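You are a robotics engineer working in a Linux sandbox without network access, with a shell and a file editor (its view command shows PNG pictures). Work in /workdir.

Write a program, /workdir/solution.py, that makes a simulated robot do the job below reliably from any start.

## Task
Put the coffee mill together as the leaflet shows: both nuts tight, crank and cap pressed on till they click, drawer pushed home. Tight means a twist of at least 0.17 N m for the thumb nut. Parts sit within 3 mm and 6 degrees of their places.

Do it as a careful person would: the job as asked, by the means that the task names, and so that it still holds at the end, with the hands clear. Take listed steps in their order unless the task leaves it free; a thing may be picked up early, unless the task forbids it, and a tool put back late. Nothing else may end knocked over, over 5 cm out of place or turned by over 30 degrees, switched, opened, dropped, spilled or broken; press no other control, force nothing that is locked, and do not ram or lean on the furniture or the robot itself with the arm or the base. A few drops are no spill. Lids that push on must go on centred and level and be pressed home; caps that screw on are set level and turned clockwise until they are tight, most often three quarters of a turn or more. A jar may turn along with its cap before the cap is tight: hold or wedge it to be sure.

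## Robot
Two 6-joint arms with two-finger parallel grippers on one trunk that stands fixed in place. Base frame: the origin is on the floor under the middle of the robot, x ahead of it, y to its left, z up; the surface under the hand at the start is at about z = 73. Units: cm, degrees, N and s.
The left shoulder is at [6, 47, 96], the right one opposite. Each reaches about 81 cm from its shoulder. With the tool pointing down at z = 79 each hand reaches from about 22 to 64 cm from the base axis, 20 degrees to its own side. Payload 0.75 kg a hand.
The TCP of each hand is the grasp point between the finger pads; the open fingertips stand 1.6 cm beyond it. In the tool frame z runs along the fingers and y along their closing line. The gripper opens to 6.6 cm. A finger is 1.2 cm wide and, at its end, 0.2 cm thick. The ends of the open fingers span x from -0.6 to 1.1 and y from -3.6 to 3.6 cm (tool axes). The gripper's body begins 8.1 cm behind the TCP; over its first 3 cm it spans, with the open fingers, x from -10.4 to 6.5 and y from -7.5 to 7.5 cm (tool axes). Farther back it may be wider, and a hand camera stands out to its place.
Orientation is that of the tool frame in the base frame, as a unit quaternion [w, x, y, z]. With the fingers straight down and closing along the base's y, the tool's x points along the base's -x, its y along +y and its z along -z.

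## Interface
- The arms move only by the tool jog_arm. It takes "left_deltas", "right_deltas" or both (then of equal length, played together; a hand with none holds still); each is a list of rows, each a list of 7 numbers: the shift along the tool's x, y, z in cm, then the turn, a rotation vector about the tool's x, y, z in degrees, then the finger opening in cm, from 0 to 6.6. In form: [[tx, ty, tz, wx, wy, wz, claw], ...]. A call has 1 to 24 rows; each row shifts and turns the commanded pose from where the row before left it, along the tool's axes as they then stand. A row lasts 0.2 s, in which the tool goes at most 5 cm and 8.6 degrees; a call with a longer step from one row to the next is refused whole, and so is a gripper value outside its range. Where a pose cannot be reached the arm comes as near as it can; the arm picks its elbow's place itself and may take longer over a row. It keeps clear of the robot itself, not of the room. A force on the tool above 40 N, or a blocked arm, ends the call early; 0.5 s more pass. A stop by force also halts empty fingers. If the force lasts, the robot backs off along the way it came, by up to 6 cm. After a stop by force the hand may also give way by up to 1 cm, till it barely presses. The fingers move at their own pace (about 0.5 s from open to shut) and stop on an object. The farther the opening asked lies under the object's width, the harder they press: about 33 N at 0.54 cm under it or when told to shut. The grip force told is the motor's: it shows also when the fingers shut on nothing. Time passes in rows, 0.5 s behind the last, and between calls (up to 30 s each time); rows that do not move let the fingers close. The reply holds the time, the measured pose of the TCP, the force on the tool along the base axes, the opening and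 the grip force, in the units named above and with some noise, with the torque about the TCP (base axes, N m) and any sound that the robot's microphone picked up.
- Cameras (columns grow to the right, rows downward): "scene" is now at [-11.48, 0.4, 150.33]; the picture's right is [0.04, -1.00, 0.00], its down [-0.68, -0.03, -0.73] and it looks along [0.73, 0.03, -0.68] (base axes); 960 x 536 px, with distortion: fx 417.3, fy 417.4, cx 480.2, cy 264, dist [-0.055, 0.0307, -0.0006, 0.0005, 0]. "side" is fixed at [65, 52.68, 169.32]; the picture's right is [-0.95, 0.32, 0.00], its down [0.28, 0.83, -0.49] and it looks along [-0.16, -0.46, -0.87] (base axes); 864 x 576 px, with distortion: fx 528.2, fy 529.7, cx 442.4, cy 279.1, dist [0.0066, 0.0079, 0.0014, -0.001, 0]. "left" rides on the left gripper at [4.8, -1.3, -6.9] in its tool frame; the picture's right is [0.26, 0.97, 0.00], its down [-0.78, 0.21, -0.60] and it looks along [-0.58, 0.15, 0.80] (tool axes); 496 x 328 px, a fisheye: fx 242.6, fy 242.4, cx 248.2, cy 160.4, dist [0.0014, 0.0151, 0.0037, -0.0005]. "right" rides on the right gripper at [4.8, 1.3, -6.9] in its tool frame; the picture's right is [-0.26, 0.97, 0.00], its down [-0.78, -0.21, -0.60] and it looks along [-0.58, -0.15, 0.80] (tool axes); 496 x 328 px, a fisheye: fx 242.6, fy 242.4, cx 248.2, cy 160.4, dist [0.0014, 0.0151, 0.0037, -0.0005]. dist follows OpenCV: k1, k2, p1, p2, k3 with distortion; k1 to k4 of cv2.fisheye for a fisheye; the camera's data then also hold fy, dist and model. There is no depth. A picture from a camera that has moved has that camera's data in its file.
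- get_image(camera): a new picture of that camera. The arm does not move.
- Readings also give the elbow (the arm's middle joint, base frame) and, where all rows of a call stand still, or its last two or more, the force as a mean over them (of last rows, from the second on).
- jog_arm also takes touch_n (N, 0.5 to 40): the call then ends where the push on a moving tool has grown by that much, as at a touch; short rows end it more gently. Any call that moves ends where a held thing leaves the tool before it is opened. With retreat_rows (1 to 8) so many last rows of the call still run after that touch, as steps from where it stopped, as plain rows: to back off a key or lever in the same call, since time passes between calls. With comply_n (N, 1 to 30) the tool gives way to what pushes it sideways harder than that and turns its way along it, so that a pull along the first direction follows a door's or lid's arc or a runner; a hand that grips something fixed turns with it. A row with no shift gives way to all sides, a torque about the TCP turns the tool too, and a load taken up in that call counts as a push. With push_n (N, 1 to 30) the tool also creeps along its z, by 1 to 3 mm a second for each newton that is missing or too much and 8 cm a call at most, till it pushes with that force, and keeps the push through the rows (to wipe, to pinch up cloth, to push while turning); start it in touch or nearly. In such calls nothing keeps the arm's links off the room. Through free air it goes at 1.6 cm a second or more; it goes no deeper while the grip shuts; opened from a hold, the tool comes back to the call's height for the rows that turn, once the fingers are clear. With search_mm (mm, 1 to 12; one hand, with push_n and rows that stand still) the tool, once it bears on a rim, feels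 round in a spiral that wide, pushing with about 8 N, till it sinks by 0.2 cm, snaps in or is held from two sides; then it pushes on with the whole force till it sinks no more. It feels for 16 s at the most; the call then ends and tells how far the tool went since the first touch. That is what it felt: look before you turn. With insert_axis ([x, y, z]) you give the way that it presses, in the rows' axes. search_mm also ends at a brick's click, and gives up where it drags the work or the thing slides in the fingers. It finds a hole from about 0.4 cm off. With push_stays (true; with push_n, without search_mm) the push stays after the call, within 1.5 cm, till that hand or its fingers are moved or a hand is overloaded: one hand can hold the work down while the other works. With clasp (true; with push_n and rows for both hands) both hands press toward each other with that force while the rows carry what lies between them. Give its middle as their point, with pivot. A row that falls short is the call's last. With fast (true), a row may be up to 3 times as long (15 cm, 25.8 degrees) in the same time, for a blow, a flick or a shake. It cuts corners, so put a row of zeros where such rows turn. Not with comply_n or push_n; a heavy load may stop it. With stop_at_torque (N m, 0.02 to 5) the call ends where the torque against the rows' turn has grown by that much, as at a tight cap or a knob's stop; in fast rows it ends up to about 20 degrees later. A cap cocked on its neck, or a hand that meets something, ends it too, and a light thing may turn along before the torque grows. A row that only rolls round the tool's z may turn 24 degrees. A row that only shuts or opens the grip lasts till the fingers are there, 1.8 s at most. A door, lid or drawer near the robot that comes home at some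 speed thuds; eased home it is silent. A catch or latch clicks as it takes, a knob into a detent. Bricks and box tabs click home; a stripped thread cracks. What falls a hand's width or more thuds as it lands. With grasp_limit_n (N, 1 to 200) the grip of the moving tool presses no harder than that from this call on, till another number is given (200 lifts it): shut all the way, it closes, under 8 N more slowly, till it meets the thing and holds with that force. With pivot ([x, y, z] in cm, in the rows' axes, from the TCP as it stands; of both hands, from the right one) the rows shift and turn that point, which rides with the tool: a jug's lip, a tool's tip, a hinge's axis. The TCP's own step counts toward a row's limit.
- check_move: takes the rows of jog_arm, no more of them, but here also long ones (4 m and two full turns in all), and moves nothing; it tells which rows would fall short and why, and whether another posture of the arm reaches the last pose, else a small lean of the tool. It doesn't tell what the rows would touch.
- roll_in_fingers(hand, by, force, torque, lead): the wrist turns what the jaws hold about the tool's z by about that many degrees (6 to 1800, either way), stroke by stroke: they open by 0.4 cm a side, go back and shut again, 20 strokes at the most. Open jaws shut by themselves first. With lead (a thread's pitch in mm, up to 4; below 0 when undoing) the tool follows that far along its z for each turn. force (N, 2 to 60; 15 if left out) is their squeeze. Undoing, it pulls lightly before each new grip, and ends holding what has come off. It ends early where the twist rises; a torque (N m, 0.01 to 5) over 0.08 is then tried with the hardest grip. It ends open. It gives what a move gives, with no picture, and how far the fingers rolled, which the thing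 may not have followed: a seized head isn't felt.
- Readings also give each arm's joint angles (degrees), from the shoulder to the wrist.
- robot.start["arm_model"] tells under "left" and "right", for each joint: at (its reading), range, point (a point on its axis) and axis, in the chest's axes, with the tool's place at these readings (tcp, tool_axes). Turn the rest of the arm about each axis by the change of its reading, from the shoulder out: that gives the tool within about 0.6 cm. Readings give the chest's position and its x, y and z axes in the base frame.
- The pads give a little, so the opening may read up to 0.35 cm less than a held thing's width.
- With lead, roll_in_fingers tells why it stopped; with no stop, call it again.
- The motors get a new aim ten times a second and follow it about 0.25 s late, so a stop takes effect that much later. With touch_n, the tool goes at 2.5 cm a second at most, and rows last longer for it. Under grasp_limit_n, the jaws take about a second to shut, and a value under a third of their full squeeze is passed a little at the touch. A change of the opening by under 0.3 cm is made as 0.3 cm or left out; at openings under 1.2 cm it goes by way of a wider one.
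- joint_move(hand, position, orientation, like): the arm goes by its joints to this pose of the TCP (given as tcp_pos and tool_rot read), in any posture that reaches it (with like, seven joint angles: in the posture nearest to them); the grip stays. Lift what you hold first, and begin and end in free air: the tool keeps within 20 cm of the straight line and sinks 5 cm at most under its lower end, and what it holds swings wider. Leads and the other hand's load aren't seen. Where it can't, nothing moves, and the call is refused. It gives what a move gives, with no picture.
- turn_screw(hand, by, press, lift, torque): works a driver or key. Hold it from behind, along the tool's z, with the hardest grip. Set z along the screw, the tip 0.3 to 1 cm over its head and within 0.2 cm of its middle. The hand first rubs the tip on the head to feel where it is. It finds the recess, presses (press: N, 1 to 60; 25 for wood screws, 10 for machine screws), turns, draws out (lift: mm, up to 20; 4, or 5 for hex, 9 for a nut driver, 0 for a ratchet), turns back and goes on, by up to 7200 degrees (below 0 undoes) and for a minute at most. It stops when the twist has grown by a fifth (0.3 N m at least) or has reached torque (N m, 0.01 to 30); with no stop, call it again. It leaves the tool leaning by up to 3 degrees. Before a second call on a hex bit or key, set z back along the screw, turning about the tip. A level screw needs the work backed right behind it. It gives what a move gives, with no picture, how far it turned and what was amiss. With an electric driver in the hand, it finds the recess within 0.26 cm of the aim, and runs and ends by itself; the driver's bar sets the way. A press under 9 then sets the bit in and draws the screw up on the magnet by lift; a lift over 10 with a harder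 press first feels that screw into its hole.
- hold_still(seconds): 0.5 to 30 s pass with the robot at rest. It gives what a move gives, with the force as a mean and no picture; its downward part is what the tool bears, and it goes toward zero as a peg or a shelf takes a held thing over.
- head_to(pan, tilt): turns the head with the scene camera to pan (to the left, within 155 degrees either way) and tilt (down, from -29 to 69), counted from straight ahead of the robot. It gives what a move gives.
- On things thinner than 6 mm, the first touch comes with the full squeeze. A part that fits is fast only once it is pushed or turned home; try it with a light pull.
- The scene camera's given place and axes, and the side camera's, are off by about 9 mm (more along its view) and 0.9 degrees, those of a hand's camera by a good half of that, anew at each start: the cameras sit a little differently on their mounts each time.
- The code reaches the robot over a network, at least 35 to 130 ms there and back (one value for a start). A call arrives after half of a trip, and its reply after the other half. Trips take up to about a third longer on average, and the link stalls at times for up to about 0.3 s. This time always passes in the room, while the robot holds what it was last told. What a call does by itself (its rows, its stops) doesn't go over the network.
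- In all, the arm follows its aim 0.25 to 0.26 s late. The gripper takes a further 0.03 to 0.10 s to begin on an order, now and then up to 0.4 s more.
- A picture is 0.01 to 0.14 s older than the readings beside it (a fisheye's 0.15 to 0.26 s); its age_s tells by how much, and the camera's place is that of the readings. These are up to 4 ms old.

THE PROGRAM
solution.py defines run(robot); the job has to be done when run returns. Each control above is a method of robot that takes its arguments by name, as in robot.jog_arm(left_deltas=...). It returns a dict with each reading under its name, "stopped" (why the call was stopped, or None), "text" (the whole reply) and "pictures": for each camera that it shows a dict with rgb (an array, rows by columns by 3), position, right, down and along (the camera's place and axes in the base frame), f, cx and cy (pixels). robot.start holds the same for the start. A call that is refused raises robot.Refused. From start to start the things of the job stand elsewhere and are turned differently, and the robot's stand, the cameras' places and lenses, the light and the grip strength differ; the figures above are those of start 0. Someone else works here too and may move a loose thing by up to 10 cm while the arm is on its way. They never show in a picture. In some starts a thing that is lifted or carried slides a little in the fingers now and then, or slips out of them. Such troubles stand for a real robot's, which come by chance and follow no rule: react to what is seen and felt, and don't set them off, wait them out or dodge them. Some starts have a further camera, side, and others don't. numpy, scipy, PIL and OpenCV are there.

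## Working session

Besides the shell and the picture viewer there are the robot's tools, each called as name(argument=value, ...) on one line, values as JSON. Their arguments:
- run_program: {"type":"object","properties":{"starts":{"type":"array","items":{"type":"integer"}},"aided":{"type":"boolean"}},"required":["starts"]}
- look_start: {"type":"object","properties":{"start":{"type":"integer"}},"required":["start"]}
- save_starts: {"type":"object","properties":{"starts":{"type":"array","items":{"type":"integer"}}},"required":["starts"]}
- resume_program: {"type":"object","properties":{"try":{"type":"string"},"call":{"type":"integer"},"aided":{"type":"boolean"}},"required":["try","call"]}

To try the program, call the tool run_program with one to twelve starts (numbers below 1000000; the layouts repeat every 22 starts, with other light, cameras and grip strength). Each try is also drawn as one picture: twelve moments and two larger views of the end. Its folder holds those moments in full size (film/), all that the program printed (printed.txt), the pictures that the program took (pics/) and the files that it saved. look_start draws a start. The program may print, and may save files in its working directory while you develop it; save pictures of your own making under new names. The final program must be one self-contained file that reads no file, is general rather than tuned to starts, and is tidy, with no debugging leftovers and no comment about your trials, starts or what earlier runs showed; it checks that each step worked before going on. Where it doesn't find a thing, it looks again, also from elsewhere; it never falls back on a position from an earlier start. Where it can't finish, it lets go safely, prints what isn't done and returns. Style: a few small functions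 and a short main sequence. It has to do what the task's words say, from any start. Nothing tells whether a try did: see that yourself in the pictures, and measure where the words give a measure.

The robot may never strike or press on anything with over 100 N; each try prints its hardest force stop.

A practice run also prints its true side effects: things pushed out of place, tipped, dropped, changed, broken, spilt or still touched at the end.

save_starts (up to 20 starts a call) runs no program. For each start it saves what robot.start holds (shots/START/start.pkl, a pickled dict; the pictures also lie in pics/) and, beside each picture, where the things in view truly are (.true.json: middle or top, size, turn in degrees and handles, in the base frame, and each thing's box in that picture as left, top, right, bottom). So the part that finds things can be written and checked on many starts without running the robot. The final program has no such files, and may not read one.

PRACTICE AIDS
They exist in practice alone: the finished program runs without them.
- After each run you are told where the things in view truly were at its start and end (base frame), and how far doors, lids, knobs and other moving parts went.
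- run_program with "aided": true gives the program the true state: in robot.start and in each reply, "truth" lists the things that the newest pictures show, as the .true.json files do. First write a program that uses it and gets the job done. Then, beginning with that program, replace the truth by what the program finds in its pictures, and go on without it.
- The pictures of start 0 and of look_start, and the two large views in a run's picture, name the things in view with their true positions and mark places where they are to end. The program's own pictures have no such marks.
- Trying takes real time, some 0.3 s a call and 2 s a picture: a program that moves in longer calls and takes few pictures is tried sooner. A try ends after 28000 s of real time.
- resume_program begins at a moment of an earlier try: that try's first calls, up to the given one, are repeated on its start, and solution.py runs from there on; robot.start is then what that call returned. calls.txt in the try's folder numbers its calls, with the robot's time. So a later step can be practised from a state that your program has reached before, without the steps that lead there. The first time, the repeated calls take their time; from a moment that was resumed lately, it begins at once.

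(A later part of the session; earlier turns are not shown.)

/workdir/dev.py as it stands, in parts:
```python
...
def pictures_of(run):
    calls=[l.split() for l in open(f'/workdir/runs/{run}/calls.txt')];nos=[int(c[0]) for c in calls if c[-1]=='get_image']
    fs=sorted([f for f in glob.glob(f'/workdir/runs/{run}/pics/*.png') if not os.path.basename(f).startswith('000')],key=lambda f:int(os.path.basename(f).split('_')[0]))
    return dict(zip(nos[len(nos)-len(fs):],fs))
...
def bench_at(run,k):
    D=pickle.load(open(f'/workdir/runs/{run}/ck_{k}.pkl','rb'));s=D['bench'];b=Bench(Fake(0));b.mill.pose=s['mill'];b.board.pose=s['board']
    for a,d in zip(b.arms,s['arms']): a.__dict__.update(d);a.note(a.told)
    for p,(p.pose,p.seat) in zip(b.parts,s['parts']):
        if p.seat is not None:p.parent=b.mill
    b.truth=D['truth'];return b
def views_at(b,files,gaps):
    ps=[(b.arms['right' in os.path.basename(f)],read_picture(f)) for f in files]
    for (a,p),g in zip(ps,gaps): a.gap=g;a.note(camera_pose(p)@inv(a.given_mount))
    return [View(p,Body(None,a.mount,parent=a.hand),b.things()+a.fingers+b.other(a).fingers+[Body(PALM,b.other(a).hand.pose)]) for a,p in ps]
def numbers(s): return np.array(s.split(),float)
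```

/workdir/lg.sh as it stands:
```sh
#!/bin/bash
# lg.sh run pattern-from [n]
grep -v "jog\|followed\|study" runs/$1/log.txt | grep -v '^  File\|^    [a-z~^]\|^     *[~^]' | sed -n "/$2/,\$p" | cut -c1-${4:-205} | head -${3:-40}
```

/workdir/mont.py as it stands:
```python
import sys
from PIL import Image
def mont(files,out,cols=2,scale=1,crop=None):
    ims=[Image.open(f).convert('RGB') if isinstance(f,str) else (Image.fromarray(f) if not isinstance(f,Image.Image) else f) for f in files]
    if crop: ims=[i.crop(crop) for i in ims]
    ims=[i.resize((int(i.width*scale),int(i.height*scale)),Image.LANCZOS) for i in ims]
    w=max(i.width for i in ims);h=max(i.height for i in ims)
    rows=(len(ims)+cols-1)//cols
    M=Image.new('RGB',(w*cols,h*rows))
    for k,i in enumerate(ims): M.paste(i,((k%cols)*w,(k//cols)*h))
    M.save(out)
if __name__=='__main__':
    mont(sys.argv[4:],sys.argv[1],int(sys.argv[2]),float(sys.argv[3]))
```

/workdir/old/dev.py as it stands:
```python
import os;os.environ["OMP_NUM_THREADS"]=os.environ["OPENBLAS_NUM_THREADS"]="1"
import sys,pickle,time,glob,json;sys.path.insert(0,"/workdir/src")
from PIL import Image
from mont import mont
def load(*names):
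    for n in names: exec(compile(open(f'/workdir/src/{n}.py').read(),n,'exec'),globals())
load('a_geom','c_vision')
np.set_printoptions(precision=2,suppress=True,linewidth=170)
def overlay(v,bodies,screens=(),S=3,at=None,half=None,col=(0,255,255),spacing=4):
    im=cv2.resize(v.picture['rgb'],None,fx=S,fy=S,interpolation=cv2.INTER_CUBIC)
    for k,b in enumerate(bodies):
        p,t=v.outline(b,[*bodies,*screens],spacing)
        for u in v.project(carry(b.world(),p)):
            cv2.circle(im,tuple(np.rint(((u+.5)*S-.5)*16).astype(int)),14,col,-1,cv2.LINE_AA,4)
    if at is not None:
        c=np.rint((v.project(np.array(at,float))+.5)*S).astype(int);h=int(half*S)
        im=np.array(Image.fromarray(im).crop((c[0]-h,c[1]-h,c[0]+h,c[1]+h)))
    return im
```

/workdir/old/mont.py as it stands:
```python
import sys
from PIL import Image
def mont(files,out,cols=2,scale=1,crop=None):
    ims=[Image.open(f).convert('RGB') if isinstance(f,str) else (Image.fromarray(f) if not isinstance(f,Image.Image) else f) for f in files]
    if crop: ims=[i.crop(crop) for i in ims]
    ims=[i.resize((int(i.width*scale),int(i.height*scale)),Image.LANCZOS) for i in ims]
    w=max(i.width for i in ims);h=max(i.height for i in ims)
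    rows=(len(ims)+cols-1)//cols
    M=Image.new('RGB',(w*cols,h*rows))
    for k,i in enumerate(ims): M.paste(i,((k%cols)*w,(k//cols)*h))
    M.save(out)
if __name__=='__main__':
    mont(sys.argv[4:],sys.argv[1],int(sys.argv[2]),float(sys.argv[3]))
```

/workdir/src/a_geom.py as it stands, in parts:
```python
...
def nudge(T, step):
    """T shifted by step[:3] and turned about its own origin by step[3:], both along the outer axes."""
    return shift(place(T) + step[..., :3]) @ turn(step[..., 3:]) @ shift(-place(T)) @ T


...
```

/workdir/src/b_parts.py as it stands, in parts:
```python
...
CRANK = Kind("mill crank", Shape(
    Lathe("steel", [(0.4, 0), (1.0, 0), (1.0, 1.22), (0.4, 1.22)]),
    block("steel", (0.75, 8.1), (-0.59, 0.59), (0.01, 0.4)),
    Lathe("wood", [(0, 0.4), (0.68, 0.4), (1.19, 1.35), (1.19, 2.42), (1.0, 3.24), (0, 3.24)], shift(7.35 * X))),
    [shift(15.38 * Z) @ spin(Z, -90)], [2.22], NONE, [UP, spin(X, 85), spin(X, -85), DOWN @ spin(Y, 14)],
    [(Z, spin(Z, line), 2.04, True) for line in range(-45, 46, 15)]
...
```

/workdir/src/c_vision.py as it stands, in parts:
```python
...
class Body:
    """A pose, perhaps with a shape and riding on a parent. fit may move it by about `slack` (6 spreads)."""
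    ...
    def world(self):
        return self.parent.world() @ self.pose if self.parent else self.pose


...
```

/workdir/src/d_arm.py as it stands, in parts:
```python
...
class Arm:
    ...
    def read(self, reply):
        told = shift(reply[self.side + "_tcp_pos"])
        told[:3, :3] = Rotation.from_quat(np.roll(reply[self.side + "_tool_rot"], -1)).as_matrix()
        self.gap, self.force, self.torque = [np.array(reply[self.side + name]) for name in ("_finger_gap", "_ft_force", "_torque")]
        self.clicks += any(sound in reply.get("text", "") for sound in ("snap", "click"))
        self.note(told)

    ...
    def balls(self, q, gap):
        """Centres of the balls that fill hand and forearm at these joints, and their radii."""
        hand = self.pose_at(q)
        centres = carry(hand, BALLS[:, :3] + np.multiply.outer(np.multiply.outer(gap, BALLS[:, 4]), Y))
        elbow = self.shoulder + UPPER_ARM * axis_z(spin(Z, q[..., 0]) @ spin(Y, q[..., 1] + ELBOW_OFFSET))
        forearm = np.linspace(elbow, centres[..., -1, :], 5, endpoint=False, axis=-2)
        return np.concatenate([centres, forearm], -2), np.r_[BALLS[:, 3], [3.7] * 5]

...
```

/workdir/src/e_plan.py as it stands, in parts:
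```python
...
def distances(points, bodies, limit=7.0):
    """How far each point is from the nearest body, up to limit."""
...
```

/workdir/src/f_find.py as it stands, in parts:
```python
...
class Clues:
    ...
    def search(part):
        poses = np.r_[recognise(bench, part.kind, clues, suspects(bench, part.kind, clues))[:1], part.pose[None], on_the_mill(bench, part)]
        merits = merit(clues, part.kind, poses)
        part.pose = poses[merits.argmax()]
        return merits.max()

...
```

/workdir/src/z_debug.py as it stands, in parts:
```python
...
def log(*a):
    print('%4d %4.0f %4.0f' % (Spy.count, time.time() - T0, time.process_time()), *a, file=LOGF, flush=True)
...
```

```bash
cd /workdir; grep -E "^11(0[1-9]|1[0-7]) " runs/041_start79/log.txt | grep -v followed | cut -c1-260; python3 -c "
from mont import mont
from PIL import Image
import numpy as np
fs=['runs/041_start79/o_1105_measure.jpg','runs/041_start79/o_1115_measure.jpg']
Image.fromarray(np.concatenate([np.array(Image.open(f)) for f in fs],0)).save('v/t.png')"
```

```text
1101 1958  138   measure mill crank off [-0.33  0.08  3.54  0.03  1.08  0.96] sup 0.52 box 0.59 lean [0.07 0.35] mill [ 0.12 -0.6  -4.76] true [-0.2 -3.7 20.5] tilt 2 yaw -93.0 err [-0.    0.    0.04]
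1102 1959  138    jog l 1 claw 0.0  pos [55.48, -4.26, 94.28] F [-8.0, 7.3, 1.6] M [0.24, 0.07, -0.09] gap 1.88 32.8 
1103 1959  138    jog l 1 claw 0.0  pos [55.59, -4.3, 93.88] F [-12.9, 9.5, -0.2] M [0.24, 0.08, -0.09] gap 1.88 33.2 
1103 1959  138   eased True 2 [ 0.33 -0.08 -0.97] left [ 0.05 -0.03 -0.03 -0.44 -0.71 -0.33]
1104 1960  138   study mill crank sup 0.51 moved [-0.04  0.01  0.08  0.12  0.2  -0.12] gap 1.88
1105 1962  139   measure mill crank off [-0.11  0.07  2.57  0.69  0.99  0.41] sup 0.53 box 0.60 lean [-0.16  0.07] mill [ 0.14 -0.62 -4.83] true [ 0.  -3.7 19.6] tilt 1 yaw -94.0 err [-0.05  0.01 -0.07]
1106 1962  139    jog l 1 claw 0.0  pos [55.72, -4.39, 93.84] F [3.8, -3.1, 4.0] M [0.15, 0.09, -0.13] gap 1.88 33.0 
1107 1963  139    jog l 1 claw 0.0  pos [55.77, -4.36, 93.85] F [-0.5, 0.1, 3.8] M [0.08, -0.05, 0.04] gap 1.88 33.0 
1108 1963  139    jog l 1 claw 0.0  pos [55.75, -4.37, 93.66] F [3.3, -3.1, 3.9] M [0.09, 0.12, -0.13] gap 1.88 33.4 
1109 1964  139    jog l 1 claw 0.0  pos [55.62, -4.34, 93.26] F [4.2, -4.3, 4.5] M [0.04, 0.1, -0.17] gap 1.88 32.8 
1110 1964  139    jog l 1 claw 0.0  pos [55.65, -4.33, 93.28] F [0.1, -1.0, 3.6] M [0.12, 0.06, -0.05] gap 1.86 32.8 
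1111 1965  139    jog l 1 claw 0.0  pos [55.7, -4.35, 93.27] F [0.4, -0.9, 4.4] M [0.08, 0.07, -0.15] gap 1.86 33.0 
1112 1966  139    jog l 1 claw 0.0  pos [55.66, -4.38, 93.17] F [2.9, -2.7, 5.5] M [0.04, 0.12, -0.12] gap 1.86 33.3 
1113 1967  139    jog l 1 claw 0.0  pos [55.52, -4.37, 92.84] F [0.5, 0.8, 3.1] M [-0.13, 0.1, -0.02] gap 1.86 33.1 
1113 1967  139   eased True 8 [ 0.11 -0.07 -0.85] left [ 0.11 -0.    0.18 -0.12 -0.22  0.01]
1114 1970  140   study mill crank sup 0.54 moved [-0.17 -0.01  0.24 -0.28 -6.01 -1.99] gap 1.86
1115 1972  140   measure mill crank off [ 0.11 -0.18  1.5  -7.96 -3.71  0.57] sup 0.51 box 0.61 lean [ 0.04 -0.11] mill [ 0.09 -0.58 -4.54] true [ 0.  -3.6 18.9] tilt 8 yaw -93.0 err [-0.02 -0.09  0.08]
1116 1974  140   study mill crank sup 0.56 moved [-0.02  0.02  0.05 -1.3   0.19 -0.43] gap 1.86
1117 1975  141   measure mill crank off [ 0.03 -0.09  1.47 -7.72 -3.97  1.63] sup 0.55 box 0.60 lean [-0.04 -0.13] mill [ 0.09 -0.59 -4.53] true [ 0.  -3.5 18.9] tilt 8 yaw -93.0 err [-0.02 -0.11  0.04]
```

View /workdir/v/t.png

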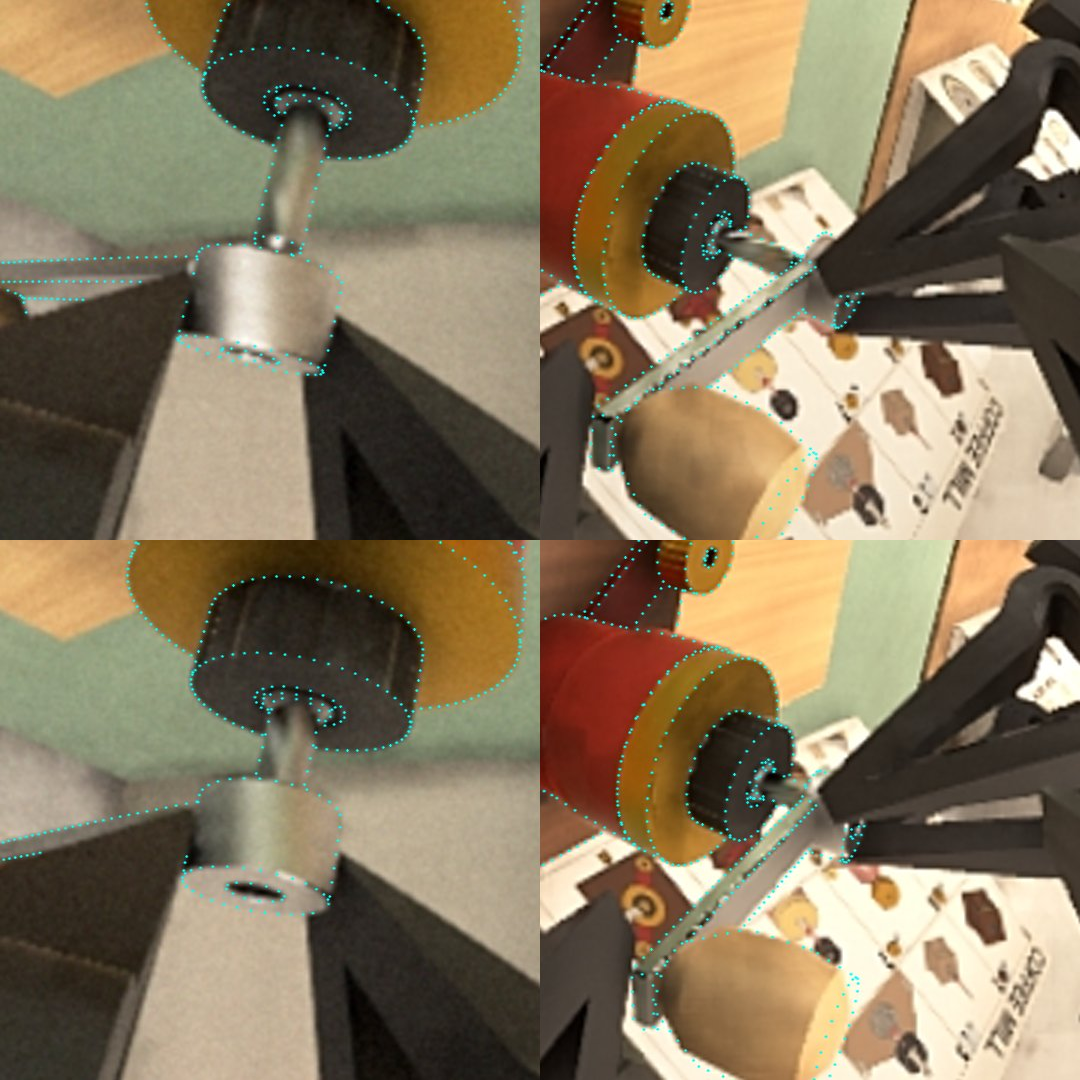

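```bash
cd /workdir; cat > t_b.py <<'E'
from dev import *
import re
for run,k,calls in (('041_start79',7,(1105,1115)),('040_start57',7,(1057,1065,1073)),('041_start82',7,(1149,1155,1164))):
    P=pictures_of(run);b=bench_at(run,k)
    for c in calls:
        V=views_at(b,[P[c-1],P[c]],(1.88,6.6))
        L=open(f'runs/{run}/log.txt').read();m=re.search(r'\n *%d .*measure mill crank off \[(.*?)\]'%c,L);off=numbers(m[1])
        T=nudge(b.mill.world()@CRANK.seats[0],off);a=b.arms[1];ce,r=a.balls(a.q,6.6)
        print(run,c,'crank to right hand: %.2f'%(distances(ce,[Body(CRANK.shape,T)])-r).min())
E
python3 t_b.py; ./lg.sh 041_start84 "CHECKPOINT 2 " 70 190 | grep -A62 "> insert"
```

```text
041_start79 1105 crank to right hand: 0.15
041_start79 1115 crank to right hand: 0.20
040_start57 1057 crank to right hand: 0.29
040_start57 1065 crank to right hand: 0.09
040_start57 1073 crank to right hand: 0.27
041_start82 1149 crank to right hand: 0.40
041_start82 1155 crank to right hand: 0.07
041_start82 1164 crank to right hand: 0.04
 246  529   79 > insert 
 250  539   79 > pass_gate 10
 256  546   80   measure bean hopper off [-0.05  0.01 10.88  0.16 -0.66  1.16] sup 0.57 box 0.71 lean [ 0.1  -0.17] mill [ 0.03 -0.03  0.  ] true [-0.1  0.  21. ] tilt 0 yaw -50.0 err [-0.03
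 257  546   80   eased True 1 [ 0.05 -0.01 -0.53] left [ 0.05  0.02 -0.05  0.04  0.1  -0.6 ]
 259  548   81   measure bean hopper off [-0.15  0.02 10.36  0.43  0.54  1.36] sup 0.57 box 0.67 lean [ 0.27 -0.08] mill [ 0.02 -0.02 -0.15] true [-0.1  0.  20.5] tilt 1 yaw -50.0 err [-0.05
 263  550   81   eased True 4 [ 0.15 -0.02 -0.86] left [-0.03  0.01 -0.05  0.04 -0.14  0.25]
 265  551   81   measure bean hopper off [ 0.02 -0.04  9.56 -0.36  0.24 -0.12] sup 0.60 box 0.69 lean [-0.12  0.04] mill [-0.01 -0.04 -0.01] true [ 0.   0.  19.7] tilt 1 yaw -52.0 err [0.01 
 265  551   81 > pass_gate 2.27
 272  557   81   measure bean hopper off [-0.02  0.03  3.4  -0.23 -0.42 -0.42] sup 0.60 box 0.60 lean [ 0.02 -0.2 ] mill [-0.   -0.01 -0.17] true [ 0.   0.  13.6] tilt 0 yaw -51.0 err [-0.04
 275  558   81   eased True 3 [ 0.02 -0.03 -0.78] left [-0.06  0.01 -0.05 -0.36 -0.08  0.17]
 277  560   82   measure bean hopper off [-0.01  0.04  2.62  0.48  0.3  -0.07] sup 0.57 box 0.58 lean [ 0.2  -0.06] mill [-0.01 -0.01 -0.17] true [ 0.   0.  12.7] tilt 1 yaw -51.0 err [0.   
 284  564   82   eased True 7 [ 0.01 -0.04 -0.85] left [-0.06 -0.01 -0.07  0.34  0.11 -0.25]
 286  566   82   measure bean hopper off [ 0.06  0.04  1.79  0.12 -0.73  0.05] sup 0.59 box 0.58 lean [ 0.14 -0.3 ] mill [-0.   -0.   -0.13] true [ 0.  0. 12.] tilt 0 yaw -51.0 err [0.03 0.0
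 286  566   82 > pass_gate 1.73
 290  572   83   measure bean hopper off [ 0.04  0.03  1.83  0.14 -0.43  0.45] sup 0.59 box 0.60 lean [ 0.09 -0.25] mill [ 0.  -0.  -0.1] true [ 0.  0. 12.] tilt 0 yaw -51.0 err [0.02 0.03 0
 290  572   83   eased True 0 [-0.04 -0.03  0.25] left [-0.04 -0.03  0.25 -0.14  0.43 -0.45]
 292  573   83   measure bean hopper off [ 0.07  0.06  1.83  0.35 -0.81 -0.16] sup 0.58 box 0.60 lean [ 0.09 -0.3 ] mill [ 0.01 -0.01 -0.07] true [ 0.  0. 12.] tilt 0 yaw -51.0 err [0.03 0.0
 296  577   83   eased False 4 [-0.07 -0.06 -0.6 ] left [-0.09 -0.06 -0.6  -0.49  0.41 -0.  ]
 298  578   83   measure bean hopper off [ 0.04  0.03  1.83  0.23 -0.72  0.33] sup 0.60 box 0.58 lean [ 0.1  -0.21] mill [ 0.   -0.01 -0.12] true [ 0.  0. 12.] tilt 0 yaw -51.0 err [0.01 0.0
 302  597   84   measure bean hopper off [ 0.16  0.06  1.85  0.29 -0.42 -1.42] sup 0.59 box 0.58 lean [ 0.19 -0.26] mill [ 0.02  0.02 -0.13] true [ 0.1  0.1 12. ] tilt 0 yaw -52.0 err [ 0.04
 305  601   84   measure bean hopper off [-0.23 -0.05  2.22  0.83  0.68 -1.36] sup 0.58 box 0.58 lean [ 0.27 -0.19] mill [-0.02  0.02 -0.05] true [-0.2 -0.1 12.4] tilt 1 yaw -52.0 err [0.   
 310  604   84   eased True 5 [ 0.23  0.05 -0.14] left [ 0.07 -0.05  0.17 -0.06 -0.07 -0.18]
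 312  605   84   measure bean hopper off [-0.14  0.06  1.88 -0.1   0.23 -0.04] sup 0.60 box 0.59 lean [ 0.15 -0.18] mill [-0.03  0.01  0.04] true [-0.1  0.1 12. ] tilt 1 yaw -51.0 err [-0.03
 316  608   84   eased False 4 [ 0.14 -0.06 -0.65] left [-0.08 -0.08 -0.61  0.1   0.45 -0.49]
 318  610   85   measure bean hopper off [ 0.06  0.09  1.81  0.01 -0.93  0.31] sup 0.58 box 0.59 lean [ 0.3  -0.19] mill [-0.   -0.   -0.02] true [ 0.   0.1 12. ] tilt 1 yaw -50.0 err [ 0.02
 322  629   85   measure bean hopper off [ 0.01 -0.04  1.9   1.16 -0.47 -1.5 ] sup 0.59 box 0.58 lean [ 0.19 -0.12] mill [-0.    0.05  0.02] true [ 0.   0.  12.1] tilt 1 yaw -52.0 err [-0.01
 325  633   85   measure bean hopper off [-0.23  0.01  2.39  0.3   1.45 -1.01] sup 0.57 box 0.53 lean [ 0.08 -0.14] mill [-0.02  0.06  0.2 ] true [-0.2  0.1 12.6] tilt 2 yaw -52.0 err [ 0.04
 329  635   86   eased True 4 [ 0.23 -0.01 -0.31] left [-0.03  0.06 -0.01 -0.18 -0.07  0.19]
 331  637   86   measure bean hopper off [-0.02 -0.03  2.08  0.07 -0.06 -0.02] sup 0.59 box 0.58 lean [ 0.25 -0.06] mill [0.01 0.04 0.14] true [ 0.   0.  12.3] tilt 1 yaw -51.0 err [-0.02 -0
 336  641   86   eased False 5 [ 0.02  0.03 -0.85] left [-0.14 -0.11 -0.65 -0.15  0.52 -0.15]
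 338  643   86   measure bean hopper off [ 0.12  0.07  1.81  0.07 -0.63  0.18] sup 0.59 box 0.58 lean [ 0.23 -0.17] mill [0.02 0.05 0.05] true [ 0.1  0.1 12. ] tilt 1 yaw -50.0 err [-0.01 -0
 342  663   87   measure bean hopper off [ 0.1   0.07  1.78  0.05 -0.81 -1.  ] sup 0.59 box 0.59 lean [ 0.28 -0.26] mill [ 0.01  0.08 -0.  ] true [ 0.1  0.1 12. ] tilt 1 yaw -51.0 err [-0.04
 345  666   87   measure bean hopper off [-0.13 -0.04  2.01  0.08  1.62 -0.14] sup 0.58 box 0.59 lean [0.14 0.01] mill [-0.02  0.03  0.06] true [-0.1  0.  12.2] tilt 3 yaw -51.0 err [ 0.05 -
 352  670   87   eased True 7 [0.13 0.04 0.07] left [-0.05 -0.01 -0.07 -0.31 -0.18  0.31]
 354  672   87   measure bean hopper off [ 0.    0.02  2.12  0.34  0.2  -0.06] sup 0.58 box 0.60 lean [ 0.13 -0.07] mill [-0.02  0.03  0.09] true [ 0.   0.  12.3] tilt 1 yaw -51.0 err [0.01 
 360  676   87   eased False 6 [-0.   -0.02 -0.89] left [-0.09 -0.08 -0.58  0.05  0.21 -0.15]
 362  678   88   measure bean hopper off [ 0.08  0.08  1.81  0.06 -0.63  0.07] sup 0.59 box 0.60 lean [ 0.16 -0.06] mill [-0.01  0.03  0.08] true [ 0.   0.1 12. ] tilt 1 yaw -50.0 err [ 0.05
 366  700   89   measure bean hopper off [-0.07  0.05  1.83  2.88 -2.76  0.86] sup 0.59 box 0.57 lean [ 0.16 -0.03] mill [-0.02  0.04  0.16] true [-0.2  0.  12. ] tilt 3 yaw -50.0 err [ 0.  
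 369  705   89   measure bean hopper off [-0.18 -0.49  2.36 -0.01 -0.87 -0.21] sup 0.59 box 0.58 lean [0.14 0.24] mill [-0.    0.08  0.11] true [-0.2 -0.3 12.5] tilt 1 yaw -51.0 err [-0.03 -
 375  708   90   eased True 6 [ 0.18  0.49 -0.28] left [-0.06  0.02  0.05  0.02 -0.04  0.08]
 377  710   90   measure bean hopper off [ 0.1   0.06  2.01 -0.37 -0.79 -0.56] sup 0.57 box 0.60 lean [ 0.2  -0.11] mill [ 0.    0.02 -0.  ] true [ 0.   0.1 12.2] tilt 1 yaw -50.0 err [ 0.07
 382  714   90   eased False 5 [-0.1  -0.06 -0.78] left [ 0.03 -0.01 -0.56  0.01  0.21 -0.35]
 384  715   90   measure bean hopper off [ 0.02  0.08  1.81  0.95 -1.92  0.23] sup 0.58 box 0.61 lean [ 0.39 -0.15] mill [0.01 0.02 0.1 ] true [-0.1  0.1 12. ] tilt 0 yaw -50.0 err [ 0.03 -0
 388  733   92   measure bean hopper off [-0.18 -0.01  1.65  0.44  2.35  0.91] sup 0.56 box 0.58 lean [ 0.28 -0.11] mill [-0.01  0.01  0.11] true [-0.1 -0.1 11.8] tilt 3 yaw -54.0 err [0.04 
 388  733   92 TROUBLE in pass_gate the bean hopper would not go on
 388  733   92 TROUBLE in insert the bean hopper would not go on
 388  733   92 TROUBLE in assemble the bean hopper would not go on
 388  733   92 > recover 
 390  735   92 > lift 
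 394  740   92 > set_down 
 401  745   92   eased False 3 [-0.05  0.24 -1.13] left [-0.23 -0.05 -0.64 -0.42  0.34  0.46]
 401  745   92 > let_go 
 406  749   92 > assemble 
 406  749   92 > locate 
 408  750   92   overview mill [ 0.07 -0.    0.05] sup 0.69 board [55.45  0.64 74.54] true [0. 0. 0.]
 415  756   94   identify bean hopper True sup 0.74 like 0.77 [29.67 -3.19 75.66] tilt 85.1@-90 yaw -0.5 true [-25.8  -6.3   1.3] tilt 85 yaw 180.0 err [-0.07 -0.2   0.03]
 415  756   94 > fetch 
 415  756   94 > pick right bean hopper tilt 34 az 112 v depth 0.90
 425  761   95   eased True 4 [-0.01 -0.02 -0.89] left [-0.04 -0.07 -0.05  0.15  0.07 -0.09]
 426  762   95 > lift 
 428  763   95 > insert 
```

```bash
cd /workdir; grep -v "jog\|followed" runs/041_start84/log.txt | sed -n '/CHECKPOINT 2 /,/> pass_gate/p' | cut -c1-200; grep -h "measure bean hopper" runs/04[01]_*/log.txt | grep -o "sup [0-9.]*" | sort | uniq -c | tr '\n' ' '; ./lg.sh 041_start80 "CHECKPOINT 3 " 200 190 | grep -v stroke | grep -B14 -A14 "TROUBLE in assemble"
```

```text
 220  507   76 CHECKPOINT 2 call 220
 220  507   76 > assemble 
 220  507   76 > locate 
 225  512   77   overview mill [ 0.07 -0.01  0.09] sup 0.67 board [55.45  0.64 74.54] true [0. 0. 0.]
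 230  518   78   identify bean hopper True sup 0.79 like 0.78 [ 54.45 -14.38  74.56] tilt 0.1@149 yaw 179.9 true [ -1.  -15.    2.7] tilt 0 yaw 0.0 err [-0.08 -0.    0.01]
 230  518   78 > fetch 
 230  519   78 > pick right bean hopper tilt 54 az 60 ^ depth 0.90
 243  526   79   eased True 4 [ 0.09  0.01 -1.09] left [ 0.04 -0.03 -0.01 -0.03 -0.02  0.11]
 244  527   79 > lift 
 246  529   79   study bean hopper sup 0.73 moved [ 0.07  0.01 -0.01 -0.11  0.16 -0.15] gap 5.74
 246  529   79 > insert 
 250  539   79 > pass_gate 10
      1 sup 0.56       7 sup 0.57       7 sup 0.58      11 sup 0.59       5 sup 0.60       2 sup 0.61       2 sup 0.62      10 sup 0.63       9 sup 0.64      16 sup 0.65      23 sup 0.66      29 sup 0.67      33 sup 0.68      36 sup 0.69      32 sup 0.70      32 sup 0.71      10 sup 0.72      11 sup 0.73       6 sup 0.74       3 sup 0.75       2 sup 0.76       4 sup 0.77       2 sup 0.78 
```

```bash
cd /workdir; grep -E "^ (24[4-9]|25[0-9]) " runs/041_start84/log.txt | grep -v followed | cut -c1-220;  ./lg.sh 041_start80 "CHECKPOINT 3 " 900 190 | grep -v stroke | grep -B14 -A14 "TROUBLE in assemble"
```

```text
 244  527   79    jog r 2 claw 0.0  pos [53.61, -14.45, 78.75] F [-5.4, -1.5, 4.4] M [-0.01, 0.08, 0.0] gap 5.74 33.3 
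 244  527   79 > lift 
 245  528   79    jog r 8 claw 0.0  pos [53.42, -14.65, 82.39] F [8.1, 3.7, -10.0] M [0.22, 0.04, 0.13] gap 5.74 33.1 
 246  529   79   study bean hopper sup 0.73 moved [ 0.07  0.01 -0.01 -0.11  0.16 -0.15] gap 5.74
 246  529   79 > insert 
 247  531   79    jog r 15 claw 0.0  pos [48.77, -16.74, 104.8] F [9.4, 3.8, -4.2] M [0.13, 0.03, 0.22] gap 5.71 31.9 
 248  533   79    jog r 24 claw 0.0  pos [48.12, -5.73, 99.37] F [-8.1, -6.6, -3.2] M [0.05, -0.04, -0.07] gap 5.71 32.3 
 249  538   79    jog r 19 claw 0.0  pos [53.82, -0.22, 104.29] F [-8.0, -12.4, -3.8] M [0.21, -0.05, 0.17] gap 5.66 30.5 
 250  539   79    jog r 5 claw 0.0  pos [54.6, 0.66, 99.44] F [-9.2, -13.5, -3.4] M [0.1, -0.17, 0.2] gap 5.66 31.3 
 250  539   79 > pass_gate 10
 251  539   79    jog l 2 claw 6.6  pos [33.18, 39.73, 103.92] F [2.2, -1.5, 1.4] M [0.09, 0.04, -0.02] gap 6.59 0.1 
 252  542   79    jog l 24 claw 6.6  pos [53.95, 10.49, 96.43] F [-8.7, 4.3, 0.4] M [0.12, 0.07, -0.2] gap 6.59 0.0 
 253  542   79    jog l 2 claw 6.6  pos [54.67, 9.59, 95.93] F [-9.5, 5.3, 2.0] M [0.11, 0.09, -0.18] gap 6.59 0.0 
 254  543   79    jog r 4 claw 0.0  pos [54.76, 0.73, 97.5] F [0.0, 0.9, 1.5] M [-0.11, 0.17, -0.21] gap 5.66 30.7 
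 255  545   80   study bean hopper sup 0.65 moved [ 0.11  0.03 -0.2   1.07  1.86 -0.03] gap 5.66
 256  546   80   measure bean hopper off [-0.05  0.01 10.88  0.16 -0.66  1.16] sup 0.57 box 0.71 lean [ 0.1  -0.17] mill [ 0.03 -0.03  0.  ] true [-0.1  0.  21. ] tilt 0 yaw -50.0 err [-0.03  0.03  0.17]
 257  546   80    jog r 1 claw 0.0  pos [54.76, 0.72, 96.99] F [-9.4, -13.4, -2.0] M [0.12, -0.13, 0.18] gap 5.66 30.8 
 257  546   80   eased True 1 [ 0.05 -0.01 -0.53] left [ 0.05  0.02 -0.05  0.04  0.1  -0.6 ]
 258  547   80   study bean hopper sup 0.64 moved [-0.01 -0.01 -0.03  0.18 -0.29  0.12] gap 5.66
 259  548   81   measure bean hopper off [-0.15  0.02 10.36  0.43  0.54  1.36] sup 0.57 box 0.67 lean [ 0.27 -0.08] mill [ 0.02 -0.02 -0.15] true [-0.1  0.  20.5] tilt 1 yaw -50.0 err [-0.05 -0.01  0.16]
 771 1380  105   nut z 0.43 sup 0.79 true [ 4.4 -4.5  9.1] tilt 0 yaw 129.0 err [0.06 0.02 0.13] box 0.53 mill [ 0.11  0.24 -1.92]
 782 1399  105   nut z 0.40 sup 0.76 true [ 4.4 -4.4  9.1] tilt 0 yaw 12.0 err [-0.02 -0.05  0.09] box 0.55 mill [ 0.09  0.2  -2.16]
 793 1419  105   nut z 0.37 sup 0.76 true [ 4.4 -4.4  9. ] tilt 0 yaw -108.0 err [-0.01 -0.05  0.17] box 0.51 mill [ 0.11  0.17 -2.48]
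 804 1438  106   nut z 0.32 sup 0.77 true [ 4.4 -4.4  9. ] tilt 0 yaw 135.0 err [-0.01 -0.06  0.12] box 0.55 mill [ 0.09  0.17 -2.37]
 815 1467  106   nut z 0.29 sup 0.74 true [ 4.3 -4.4  9. ] tilt 0 yaw 15.0 err [ 0.09 -0.05  0.09] box 0.54 mill [ 0.05  0.18 -2.4 ]
 826 1493  106   nut z 0.26 sup 0.76 true [ 4.4 -4.4  8.9] tilt 0 yaw -105.0 err [-0.02 -0.06  0.15] box 0.55 mill [ 0.06  0.12 -2.86]
 837 1520  106   nut z 0.24 sup 0.75 true [ 4.4 -4.4  8.9] tilt 0 yaw 135.0 err [-0.01 -0.05  0.13] box 0.53 mill [ 0.08  0.05 -2.95]
 838 1521  107   eased True 1 [-0.16 -0.2  -0.03] left [-0.03 -0.17  0.18 -0.1  -0.25 -0.2 ]
 849 1547  107   nut z 0.20 sup 0.75 true [ 4.3 -4.4  8.9] tilt 0 yaw 15.0 err [ 0.09 -0.05  0.09] box 0.54 mill [ 0.11  0.   -2.76]
 860 1575  107   nut z 0.17 sup 0.75 true [ 4.4 -4.4  8.8] tilt 0 yaw -106.0 err [-0.02 -0.06  0.16] box 0.52 mill [ 0.06 -0.01 -2.25]
 871 1599  107   nut z 0.13 sup 0.74 true [ 4.4 -4.4  8.8] tilt 0 yaw 134.0 err [-0.02 -0.06  0.13] box 0.54 mill [ 0.04 -0.03 -2.36]
 882 1620  108   nut z 0.11 sup 0.75 true [ 4.4 -4.4  8.8] tilt 0 yaw 72.0 err [-0.02 -0.06  0.1 ] box 0.55 mill [-0.05 -0.03 -2.15]
 893 1642  108   nut z 0.20 sup 0.20 true [ 4.4 -4.4  8.8] tilt 0 yaw 69.0 err [ 0.05 -0.    0.19] box 0.48 mill [-0.07 -0.16 -3.39]
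 893 1642  108 TROUBLE in screw_down the thumb nut is not on its stud
 893 1642  108 TROUBLE in assemble the thumb nut is not on its stud
 893 1642  108 > recover 
 903 1650  108 > assemble 
 905 1652  108   overview mill [-0.09 -0.18 -4.81] sup 0.66 board [55.8   1.36 74.66] true [-0.2 -0.1 -5. ]
 915 1659  109   sits thumb nut True [0.11 0.01] sup 0.75 133 true [ 4.5 -4.4  8.8] tilt 0 yaw 69.0 err [-0.06 -0.02  0.1 ]
 915 1659  109 > screw_down 
 917 1661  109 > share_work 
 926 1666  110   eased False 5 [-0.12 -0.02 -2.  ] left [-0.05  0.09 -0.96  0.37  0.28  0.24]
 933 1677  110   nut z 0.12 sup 0.76 true [ 4.5 -4.4  8.8] tilt 0 yaw 69.0 err [-0.08 -0.01  0.12] box 0.53 mill [-0.13 -0.27 -4.48]
 937 1680  110   eased True 4 [-0.04 -0.08 -1.22] left [ 0.11  0.02  0.18  0.14 -0.05 -0.21]
 941 1686  110   eased True 2 [-0.19  0.32  0.06] left [ 0.04 -0.04 -0.02 -0.03  0.25 -0.05]
 950 1704  111   nut z 0.09 sup 0.76 true [ 4.4 -4.5  8.8] tilt 0 yaw 69.0 err [-0.01  0.06  0.09] box 0.49 mill [-0.16 -0.26 -4.13]
 951 1705  111   eased True 1 [-0.23  0.27  0.06] left [-0.02 -0.    0.06  0.06  0.12 -0.04]
 962 1731  111   nut z 0.11 sup 0.77 true [ 4.4 -4.4  8.8] tilt 0 yaw 67.0 err [ 0.01 -0.03  0.1 ] box 0.47 mill [-0.19 -0.23 -3.92]
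 973 1756  111   nut z 0.11 sup 0.77 true [ 4.4 -4.5  8.8] tilt 0 yaw 66.0 err [-0.01  0.06  0.1 ] box 0.51 mill [-0.19 -0.24 -3.57]
 984 1779  112   nut z 0.13 sup 0.21 true [ 4.4 -4.4  8.8] tilt 0 yaw 63.0 err [ 0.08 -0.07  0.12] box 0.35 mill [-0.22 -0.43 -2.81]
 984 1779  112 TROUBLE in screw_down the thumb nut is not on its stud
 984 1779  112 TROUBLE in assemble the thumb nut is not on its stud
 984 1779  112 > recover 
 993 1786  112 > assemble 
 995 1788  112   overview mill [-0.44 -0.43 -6.28] sup 0.68 board [55.79  1.37 74.66] true [-0.4 -0.4 -6. ]
1005 1796  113   sits thumb nut True [0.13 0.05] sup 0.79 135 true [ 4.4 -4.4  8.8] tilt 0 yaw 63.0 err [ 0.06 -0.07  0.12]
1005 1796  113 > screw_down 
1007 1797  113 > share_work 
1015 1804  115   eased False 4 [-0.    0.14 -1.84] left [-0.16 -0.05 -0.97  0.42  0.38 -0.27]
1022 1817  115   nut z 0.09 sup 0.68 true [ 4.4 -4.4  8.8] tilt 0 yaw 63.0 err [ 0.05 -0.07  0.08] box 0.58 mill [-0.35 -0.55 -6.58]
1027 1821  115   eased True 5 [-0.   -0.05 -1.9 ] left [-0.07 -0.02  0.08  0.11  0.01  0.01]
1038 1840  115   nut z 0.12 sup 0.42 true [ 4.4 -4.5  8.8] tilt 0 yaw 67.0 err [0.09 0.01 0.11] box 0.31 mill [-0.38 -0.39 -5.03]
1056 1853  115   eased True 18 [-0.17  0.85  0.29] left [-0.16  0.13  0.26 -0.    0.12  0.6 ]
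1070 1880  116 CHECKPOINT 5 call 1070
1070 1880  116 > assemble 
1070 1880  116 > locate 
```

```bash
cd /workdir; sed -n '/CHECKPOINT 8 /,/CHECKPOINT 9/p' runs/041_start74/log.txt | sed -n '/> pass_gate/,$p' | grep -v "followed\|study" | cut -c1-230
```

```text
1207 1834  152 > pass_gate 1.0
1208 1834  152    jog l 2 claw 6.6  pos [33.05, 40.58, 103.89] F [2.2, -0.4, -0.5] M [0.09, 0.09, 0.01] gap 6.59 0.2 
1209 1836  152    jog l 24 claw 6.6  pos [54.23, 9.14, 95.31] F [-11.0, 5.4, 0.2] M [0.15, 0.16, -0.18] gap 6.59 0.2 
1210 1837  152    jog l 3 claw 6.6  pos [54.98, 6.7, 93.94] F [-11.3, 6.9, 0.6] M [0.12, 0.14, -0.17] gap 6.59 0.1 
1211 1837  152    jog r 4 claw 0.0  pos [55.35, -0.7, 94.88] F [-2.9, -2.8, 2.1] M [-0.03, 0.11, -0.08] gap 1.68 27.2 
1213 1840  152   measure spindle cap off [-0.21 -0.18  2.06 -0.41 -0.41 -0.61] sup 0.70 box 0.54 lean [-1.04  0.07] mill [ 0.17 -0.29 -0.89] true [-0.2 -0.1 19.4] tilt 1 yaw 27.0 err [-0.01  0.12  0.16]
1214 1841  153    jog r 1 claw 0.0  pos [55.39, -0.56, 94.33] F [-6.1, -7.4, 0.0] M [-0.18, 0.06, -0.06] gap 1.68 27.4 
1215 1841  153    jog r 1 claw 0.0  pos [55.6, -0.51, 94.28] F [-4.9, -4.0, 1.0] M [-0.14, 0.06, -0.05] gap 1.68 27.7 
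1216 1841  153    jog r 1 claw 0.0  pos [55.59, -0.52, 94.18] F [-4.4, -4.1, 0.2] M [0.0, -0.04, 0.03] gap 1.68 28.0 
1216 1841  153   eased True 3 [ 0.21  0.18 -0.71] left [ 0.   -0.04 -0.06 -0.02 -0.17 -0.28]
1218 1845  153   measure spindle cap off [-0.09  0.29  1.29  0.29 -0.44 -0.  ] sup 0.69 box 0.59 lean [0.25 0.34] mill [ 0.16 -0.33 -0.54] true [-0.   0.1 18.7] tilt 1 yaw 28.0 err [-0.04  0.14  0.09]
1219 1846  153    jog r 1 claw 0.0  pos [55.58, -0.66, 94.08] F [-6.8, -8.2, -1.0] M [0.1, -0.16, 0.08] gap 1.68 28.5 
1220 1846  153    jog r 1 claw 0.0  pos [55.63, -0.86, 93.5] F [2.7, 3.6, 2.3] M [-0.07, 0.14, -0.1] gap 1.68 27.9 
1221 1847  153    jog r 1 claw 0.0  pos [55.63, -0.87, 93.46] F [-8.3, -8.6, -0.2] M [0.05, -0.09, 0.02] gap 1.68 28.1 
1222 1848  153    jog r 1 claw 0.0  pos [55.69, -0.9, 93.38] F [-10.1, -10.5, -0.6] M [0.11, -0.14, 0.04] gap 1.68 27.4 
1223 1849  153    jog r 1 claw 0.0  pos [55.73, -0.88, 93.39] F [-5.7, -8.0, 0.5] M [0.15, -0.04, 0.04] gap 1.68 27.7 
1224 1850  153    jog r 1 claw 0.0  pos [55.72, -0.9, 93.38] F [-8.1, -9.9, -1.2] M [0.21, -0.03, 0.1] gap 1.68 28.2 
1225 1851  153    jog r 1 claw 0.0  pos [55.72, -0.89, 93.38] F [-8.2, -9.7, -1.4] M [0.21, -0.06, 0.07] gap 1.68 27.4 
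1226 1851  153    jog r 1 claw 0.0  pos [55.73, -0.83, 93.42] F [-3.6, -3.9, 0.3] M [-0.06, 0.09, -0.05] gap 1.68 27.5 
1226 1851  153   eased True 8 [ 0.09 -0.29 -0.79] left [-0.06 -0.   -0.02 -0.29 -0.22  0.42]
1228 1854  154   measure spindle cap off [ 0.13  0.02  0.48  0.15  0.24 -0.04] sup 0.69 box 0.67 lean [0.6  0.11] mill [ 0.15 -0.32 -0.62] true [ 0.1 -0.2 17.9] tilt 1 yaw 27.0 err [0.05 0.11 0.08]
1230 1857  154   measure spindle cap off [ 0.14 -0.09  0.48 -0.04  0.3  -0.02] sup 0.67 box 0.69 lean [ 0.8  -0.22] mill [ 0.14 -0.31 -0.66] true [ 0.1 -0.2 17.9] tilt 1 yaw 27.0 err [0.04 0.11 0.08]
1231 1859  155    jog r 1 claw 0.0  pos [55.58, -0.74, 93.14] F [4.4, 5.3, 2.7] M [-0.06, 0.1, -0.11] gap 1.68 28.1 
1231 1859  155   eased True 1 [-0.14  0.09 -0.18] left [-0.01  0.    0.07  0.34 -0.13 -0.24]
1233 1861  155   measure spindle cap off [-0.   -0.09  0.2  -0.31  0.7   0.29] sup 0.68 box 0.70 lean [-0.  0.] mill [ 0.13 -0.27 -0.71] true [ 0.  -0.1 17.6] tilt 0 yaw 28.0 err [0.01 0.02 0.1 ]
1233 1861  155 > let_go 
1234 1863  155    jog r 2 claw 0.0  pos [55.62, -0.74, 93.13] F [10.1, 11.2, 0.5] M [0.03, 0.12, -0.09] gap 1.68 28.1 
1235 1864  155    jog r 2 claw 3.2  pos [55.55, -0.86, 92.88] F [8.2, 9.8, -0.5] M [-0.12, 0.15, -0.09] gap 3.17 0.1 !!['heard: snap']
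1236 1864  155    jog r 6 claw 3.2  pos [55.44, -0.79, 96.97] F [1.0, 1.6, -5.0] M [0.1, -0.18, 0.07] gap 3.17 0.1 
1238 1866  156   sits spindle cap True [0.19 0.18] sup 0.73 99 true [ 0.  -0.2 17.7] tilt 2 yaw 28.0 err [-0.    0.2  -0.01]
1238 1866  156 > press_home 
1239 1867  156    jog l 24 claw 6.6  pos [35.85, 37.75, 103.76] F [7.6, -2.8, 1.7] M [-0.16, -0.25, 0.01] gap 6.59 0.1 
1240 1867  156    jog l 3 claw 6.6  pos [33.3, 40.58, 103.85] F [7.8, -2.9, 1.3] M [-0.09, -0.05, -0.03] gap 6.59 0.0 
1241 1868  156    jog r 2 claw 3.0  pos [55.51, -0.76, 97.41] F [3.0, 4.0, -3.1] M [0.08, -0.07, 0.03] gap 3.17 0.0 
1242 1868  156    jog r 6 claw 3.0  pos [55.49, -0.56, 98.64] F [-10.4, -9.3, -2.1] M [0.01, -0.11, -0.01] gap 3.17 0.1 
1243 1869  156    jog r 4 claw 3.0  pos [55.64, -0.55, 96.71] F [1.5, 2.4, 2.7] M [-0.14, 0.15, -0.04] gap 3.17 0.1 
1244 1870  156   top [-0.06 -0.1   0.18  0.32  0.07 -0.01] sup 0.64 true [ 0.  -0.2 17.7] tilt 2 yaw 28.0 err [-0.06  0.1  -0.02]
1245 1870  156    jog r 1 claw 3.0  pos [55.65, -0.87, 95.8] F [13.2, 15.0, -0.8] M [-0.21, 0.06, -0.04] gap 3.17 0.1 
1246 1871  156    jog r 1 claw 3.0  pos [55.62, -0.98, 95.58] F [13.9, 13.8, -1.2] M [-0.1, 0.18, -0.02] gap 3.17 0.0 
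1247 1871  156    jog r 1 claw 3.0  pos [55.65, -1.03, 95.59] F [13.4, 13.6, -0.5] M [-0.19, 0.12, -0.03] gap 3.17 0.1 
1248 1871  156    jog r 1 claw 3.0  pos [55.56, -0.89, 95.6] F [11.1, 9.9, 0.0] M [-0.11, 0.18, -0.04] gap 3.17 0.1 
1248 1871  156   eased True 4 [-0.08 -0.28 -1.13] left [-0.02  0.02 -0.08  0.17  0.07  0.16]
1249 1871  156    jog r 2 claw 0.0  pos [55.46, -0.82, 95.42] F [12.7, 13.1, -0.6] M [-0.2, 0.08, -0.05] gap 0.0 21.8 
1250 1872  156    jog r 1 claw 0.0  pos [55.57, -0.79, 95.53] F [4.2, 4.4, 2.0] M [-0.08, 0.2, -0.04] gap 0.0 22.0 
1251 1872  156    jog r 1 claw 0.0  pos [55.57, -0.8, 95.51] F [-3.1, -4.0, 0.6] M [0.09, -0.18, 0.02] gap 0.0 21.6 
1252 1872  156    jog r 1 claw 0.0  pos [55.53, -0.85, 95.3] F [3.2, 3.2, 2.9] M [-0.04, 0.16, -0.04] gap 0.0 21.8 
1253 1872  156    jog r 1 claw 0.0  pos [55.41, -0.91, 94.96] F [2.1, 2.8, 3.8] M [-0.19, 0.1, -0.05] gap 0.0 21.6 
1254 1873  156    jog r 1 claw 0.0  pos [55.55, -0.9, 95.01] F [1.0, 0.9, 2.9] M [-0.18, 0.06, -0.04] gap 0.0 21.7 
1254 1873  156   eased False 5 [ 0.09 -0.06 -1.29] left [ 0.01 -0.   -0.88 -0.06  0.17 -0.4 ]
1255 1874  156    jog r 1 claw 0.0  pos [55.58, -0.77, 94.94] F [4.1, 5.4, 6.1] M [-0.12, 0.14, -0.02] gap 0.0 21.8 
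1256 1874  156    jog r 1 claw 0.0  pos [55.63, -0.85, 94.94] F [-6.5, -6.1, 4.8] M [0.17, -0.16, 0.06] gap 0.0 21.5 
1257 1875  156    jog r 1 claw 0.0  pos [55.6, -0.8, 94.92] F [-2.8, -1.6, 7.6] M [0.09, -0.2, 0.0] gap 0.0 22.0 
1258 1876  156    jog r 1 claw 0.0  pos [55.51, -0.83, 94.91] F [0.2, 1.2, 8.2] M [0.04, -0.19, 0.05] gap 0.0 21.9 
1259 1876  156    jog r 1 claw 0.0  pos [55.52, -0.79, 94.91] F [2.7, 3.7, 10.7] M [-0.14, 0.02, -0.02] gap 0.0 21.8 
1260 1877  156    jog r 1 claw 0.0  pos [55.57, -0.74, 94.93] F [1.9, 2.7, 11.1] M [-0.17, 0.09, -0.05] gap 0.0 22.4 
1261 1878  156    jog r 1 claw 0.0  pos [55.64, -0.8, 94.9] F [-1.7, -1.0, 12.7] M [0.14, -0.17, 0.04] gap 0.0 21.4 
1262 1878  156    jog r 1 claw 0.0  pos [55.64, -0.88, 94.9] F [0.8, 1.5, 14.4] M [0.18, -0.19, 0.07] gap 0.0 22.2 
1263 1879  156    jog r 1 claw 0.0  pos [55.58, -0.88, 94.86] F [-4.6, -1.4, 14.6] M [0.08, -0.29, 0.04] gap 0.0 21.6 
1264 1880  156    jog r 1 claw 0.0  pos [55.55, -0.84, 94.86] F [0.4, 2.6, 18.0] M [-0.19, 0.0, -0.01] gap 0.0 21.5 
1265 1881  156    jog r 1 claw 0.0  pos [55.59, -0.93, 94.86] F [-5.2, -3.4, 17.8] M [0.18, -0.19, 0.1] gap 0.0 21.6 
1266 1881  156    jog r 1 claw 0.0  pos [55.57, -0.89, 94.87] F [-7.0, -6.1, 17.6] M [0.09, -0.17, 0.07] gap 0.0 22.1 
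1267 1883  156    jog r 1 claw 0.0  pos [55.63, -0.88, 94.86] F [-5.2, -4.7, 20.3] M [0.06, -0.06, 0.0] gap 0.0 22.0 
1268 1884  156    jog r 3 claw 0.0  pos [55.55, -0.9, 94.96] F [-2.9, -3.3, -2.1] M [0.2, -0.12, -0.01] gap 0.0 21.5 
1268 1884  156   pressed 1 14 right tilt 44 az 33 [-5.2, -4.7, 20.3]
1269 1885  156    jog r 2 claw 3.0  pos [55.53, -0.88, 94.99] F [-2.4, -2.7, -3.4] M [0.11, -0.18, 0.0] gap 3.0 0.1 
1270 1885  156    jog r 7 claw 3.0  pos [55.51, -0.84, 99.1] F [2.8, 4.8, -4.6] M [0.08, -0.22, 0.03] gap 3.0 0.1 
1270 1885  156 CHECKPOINT 9 call 1270
```

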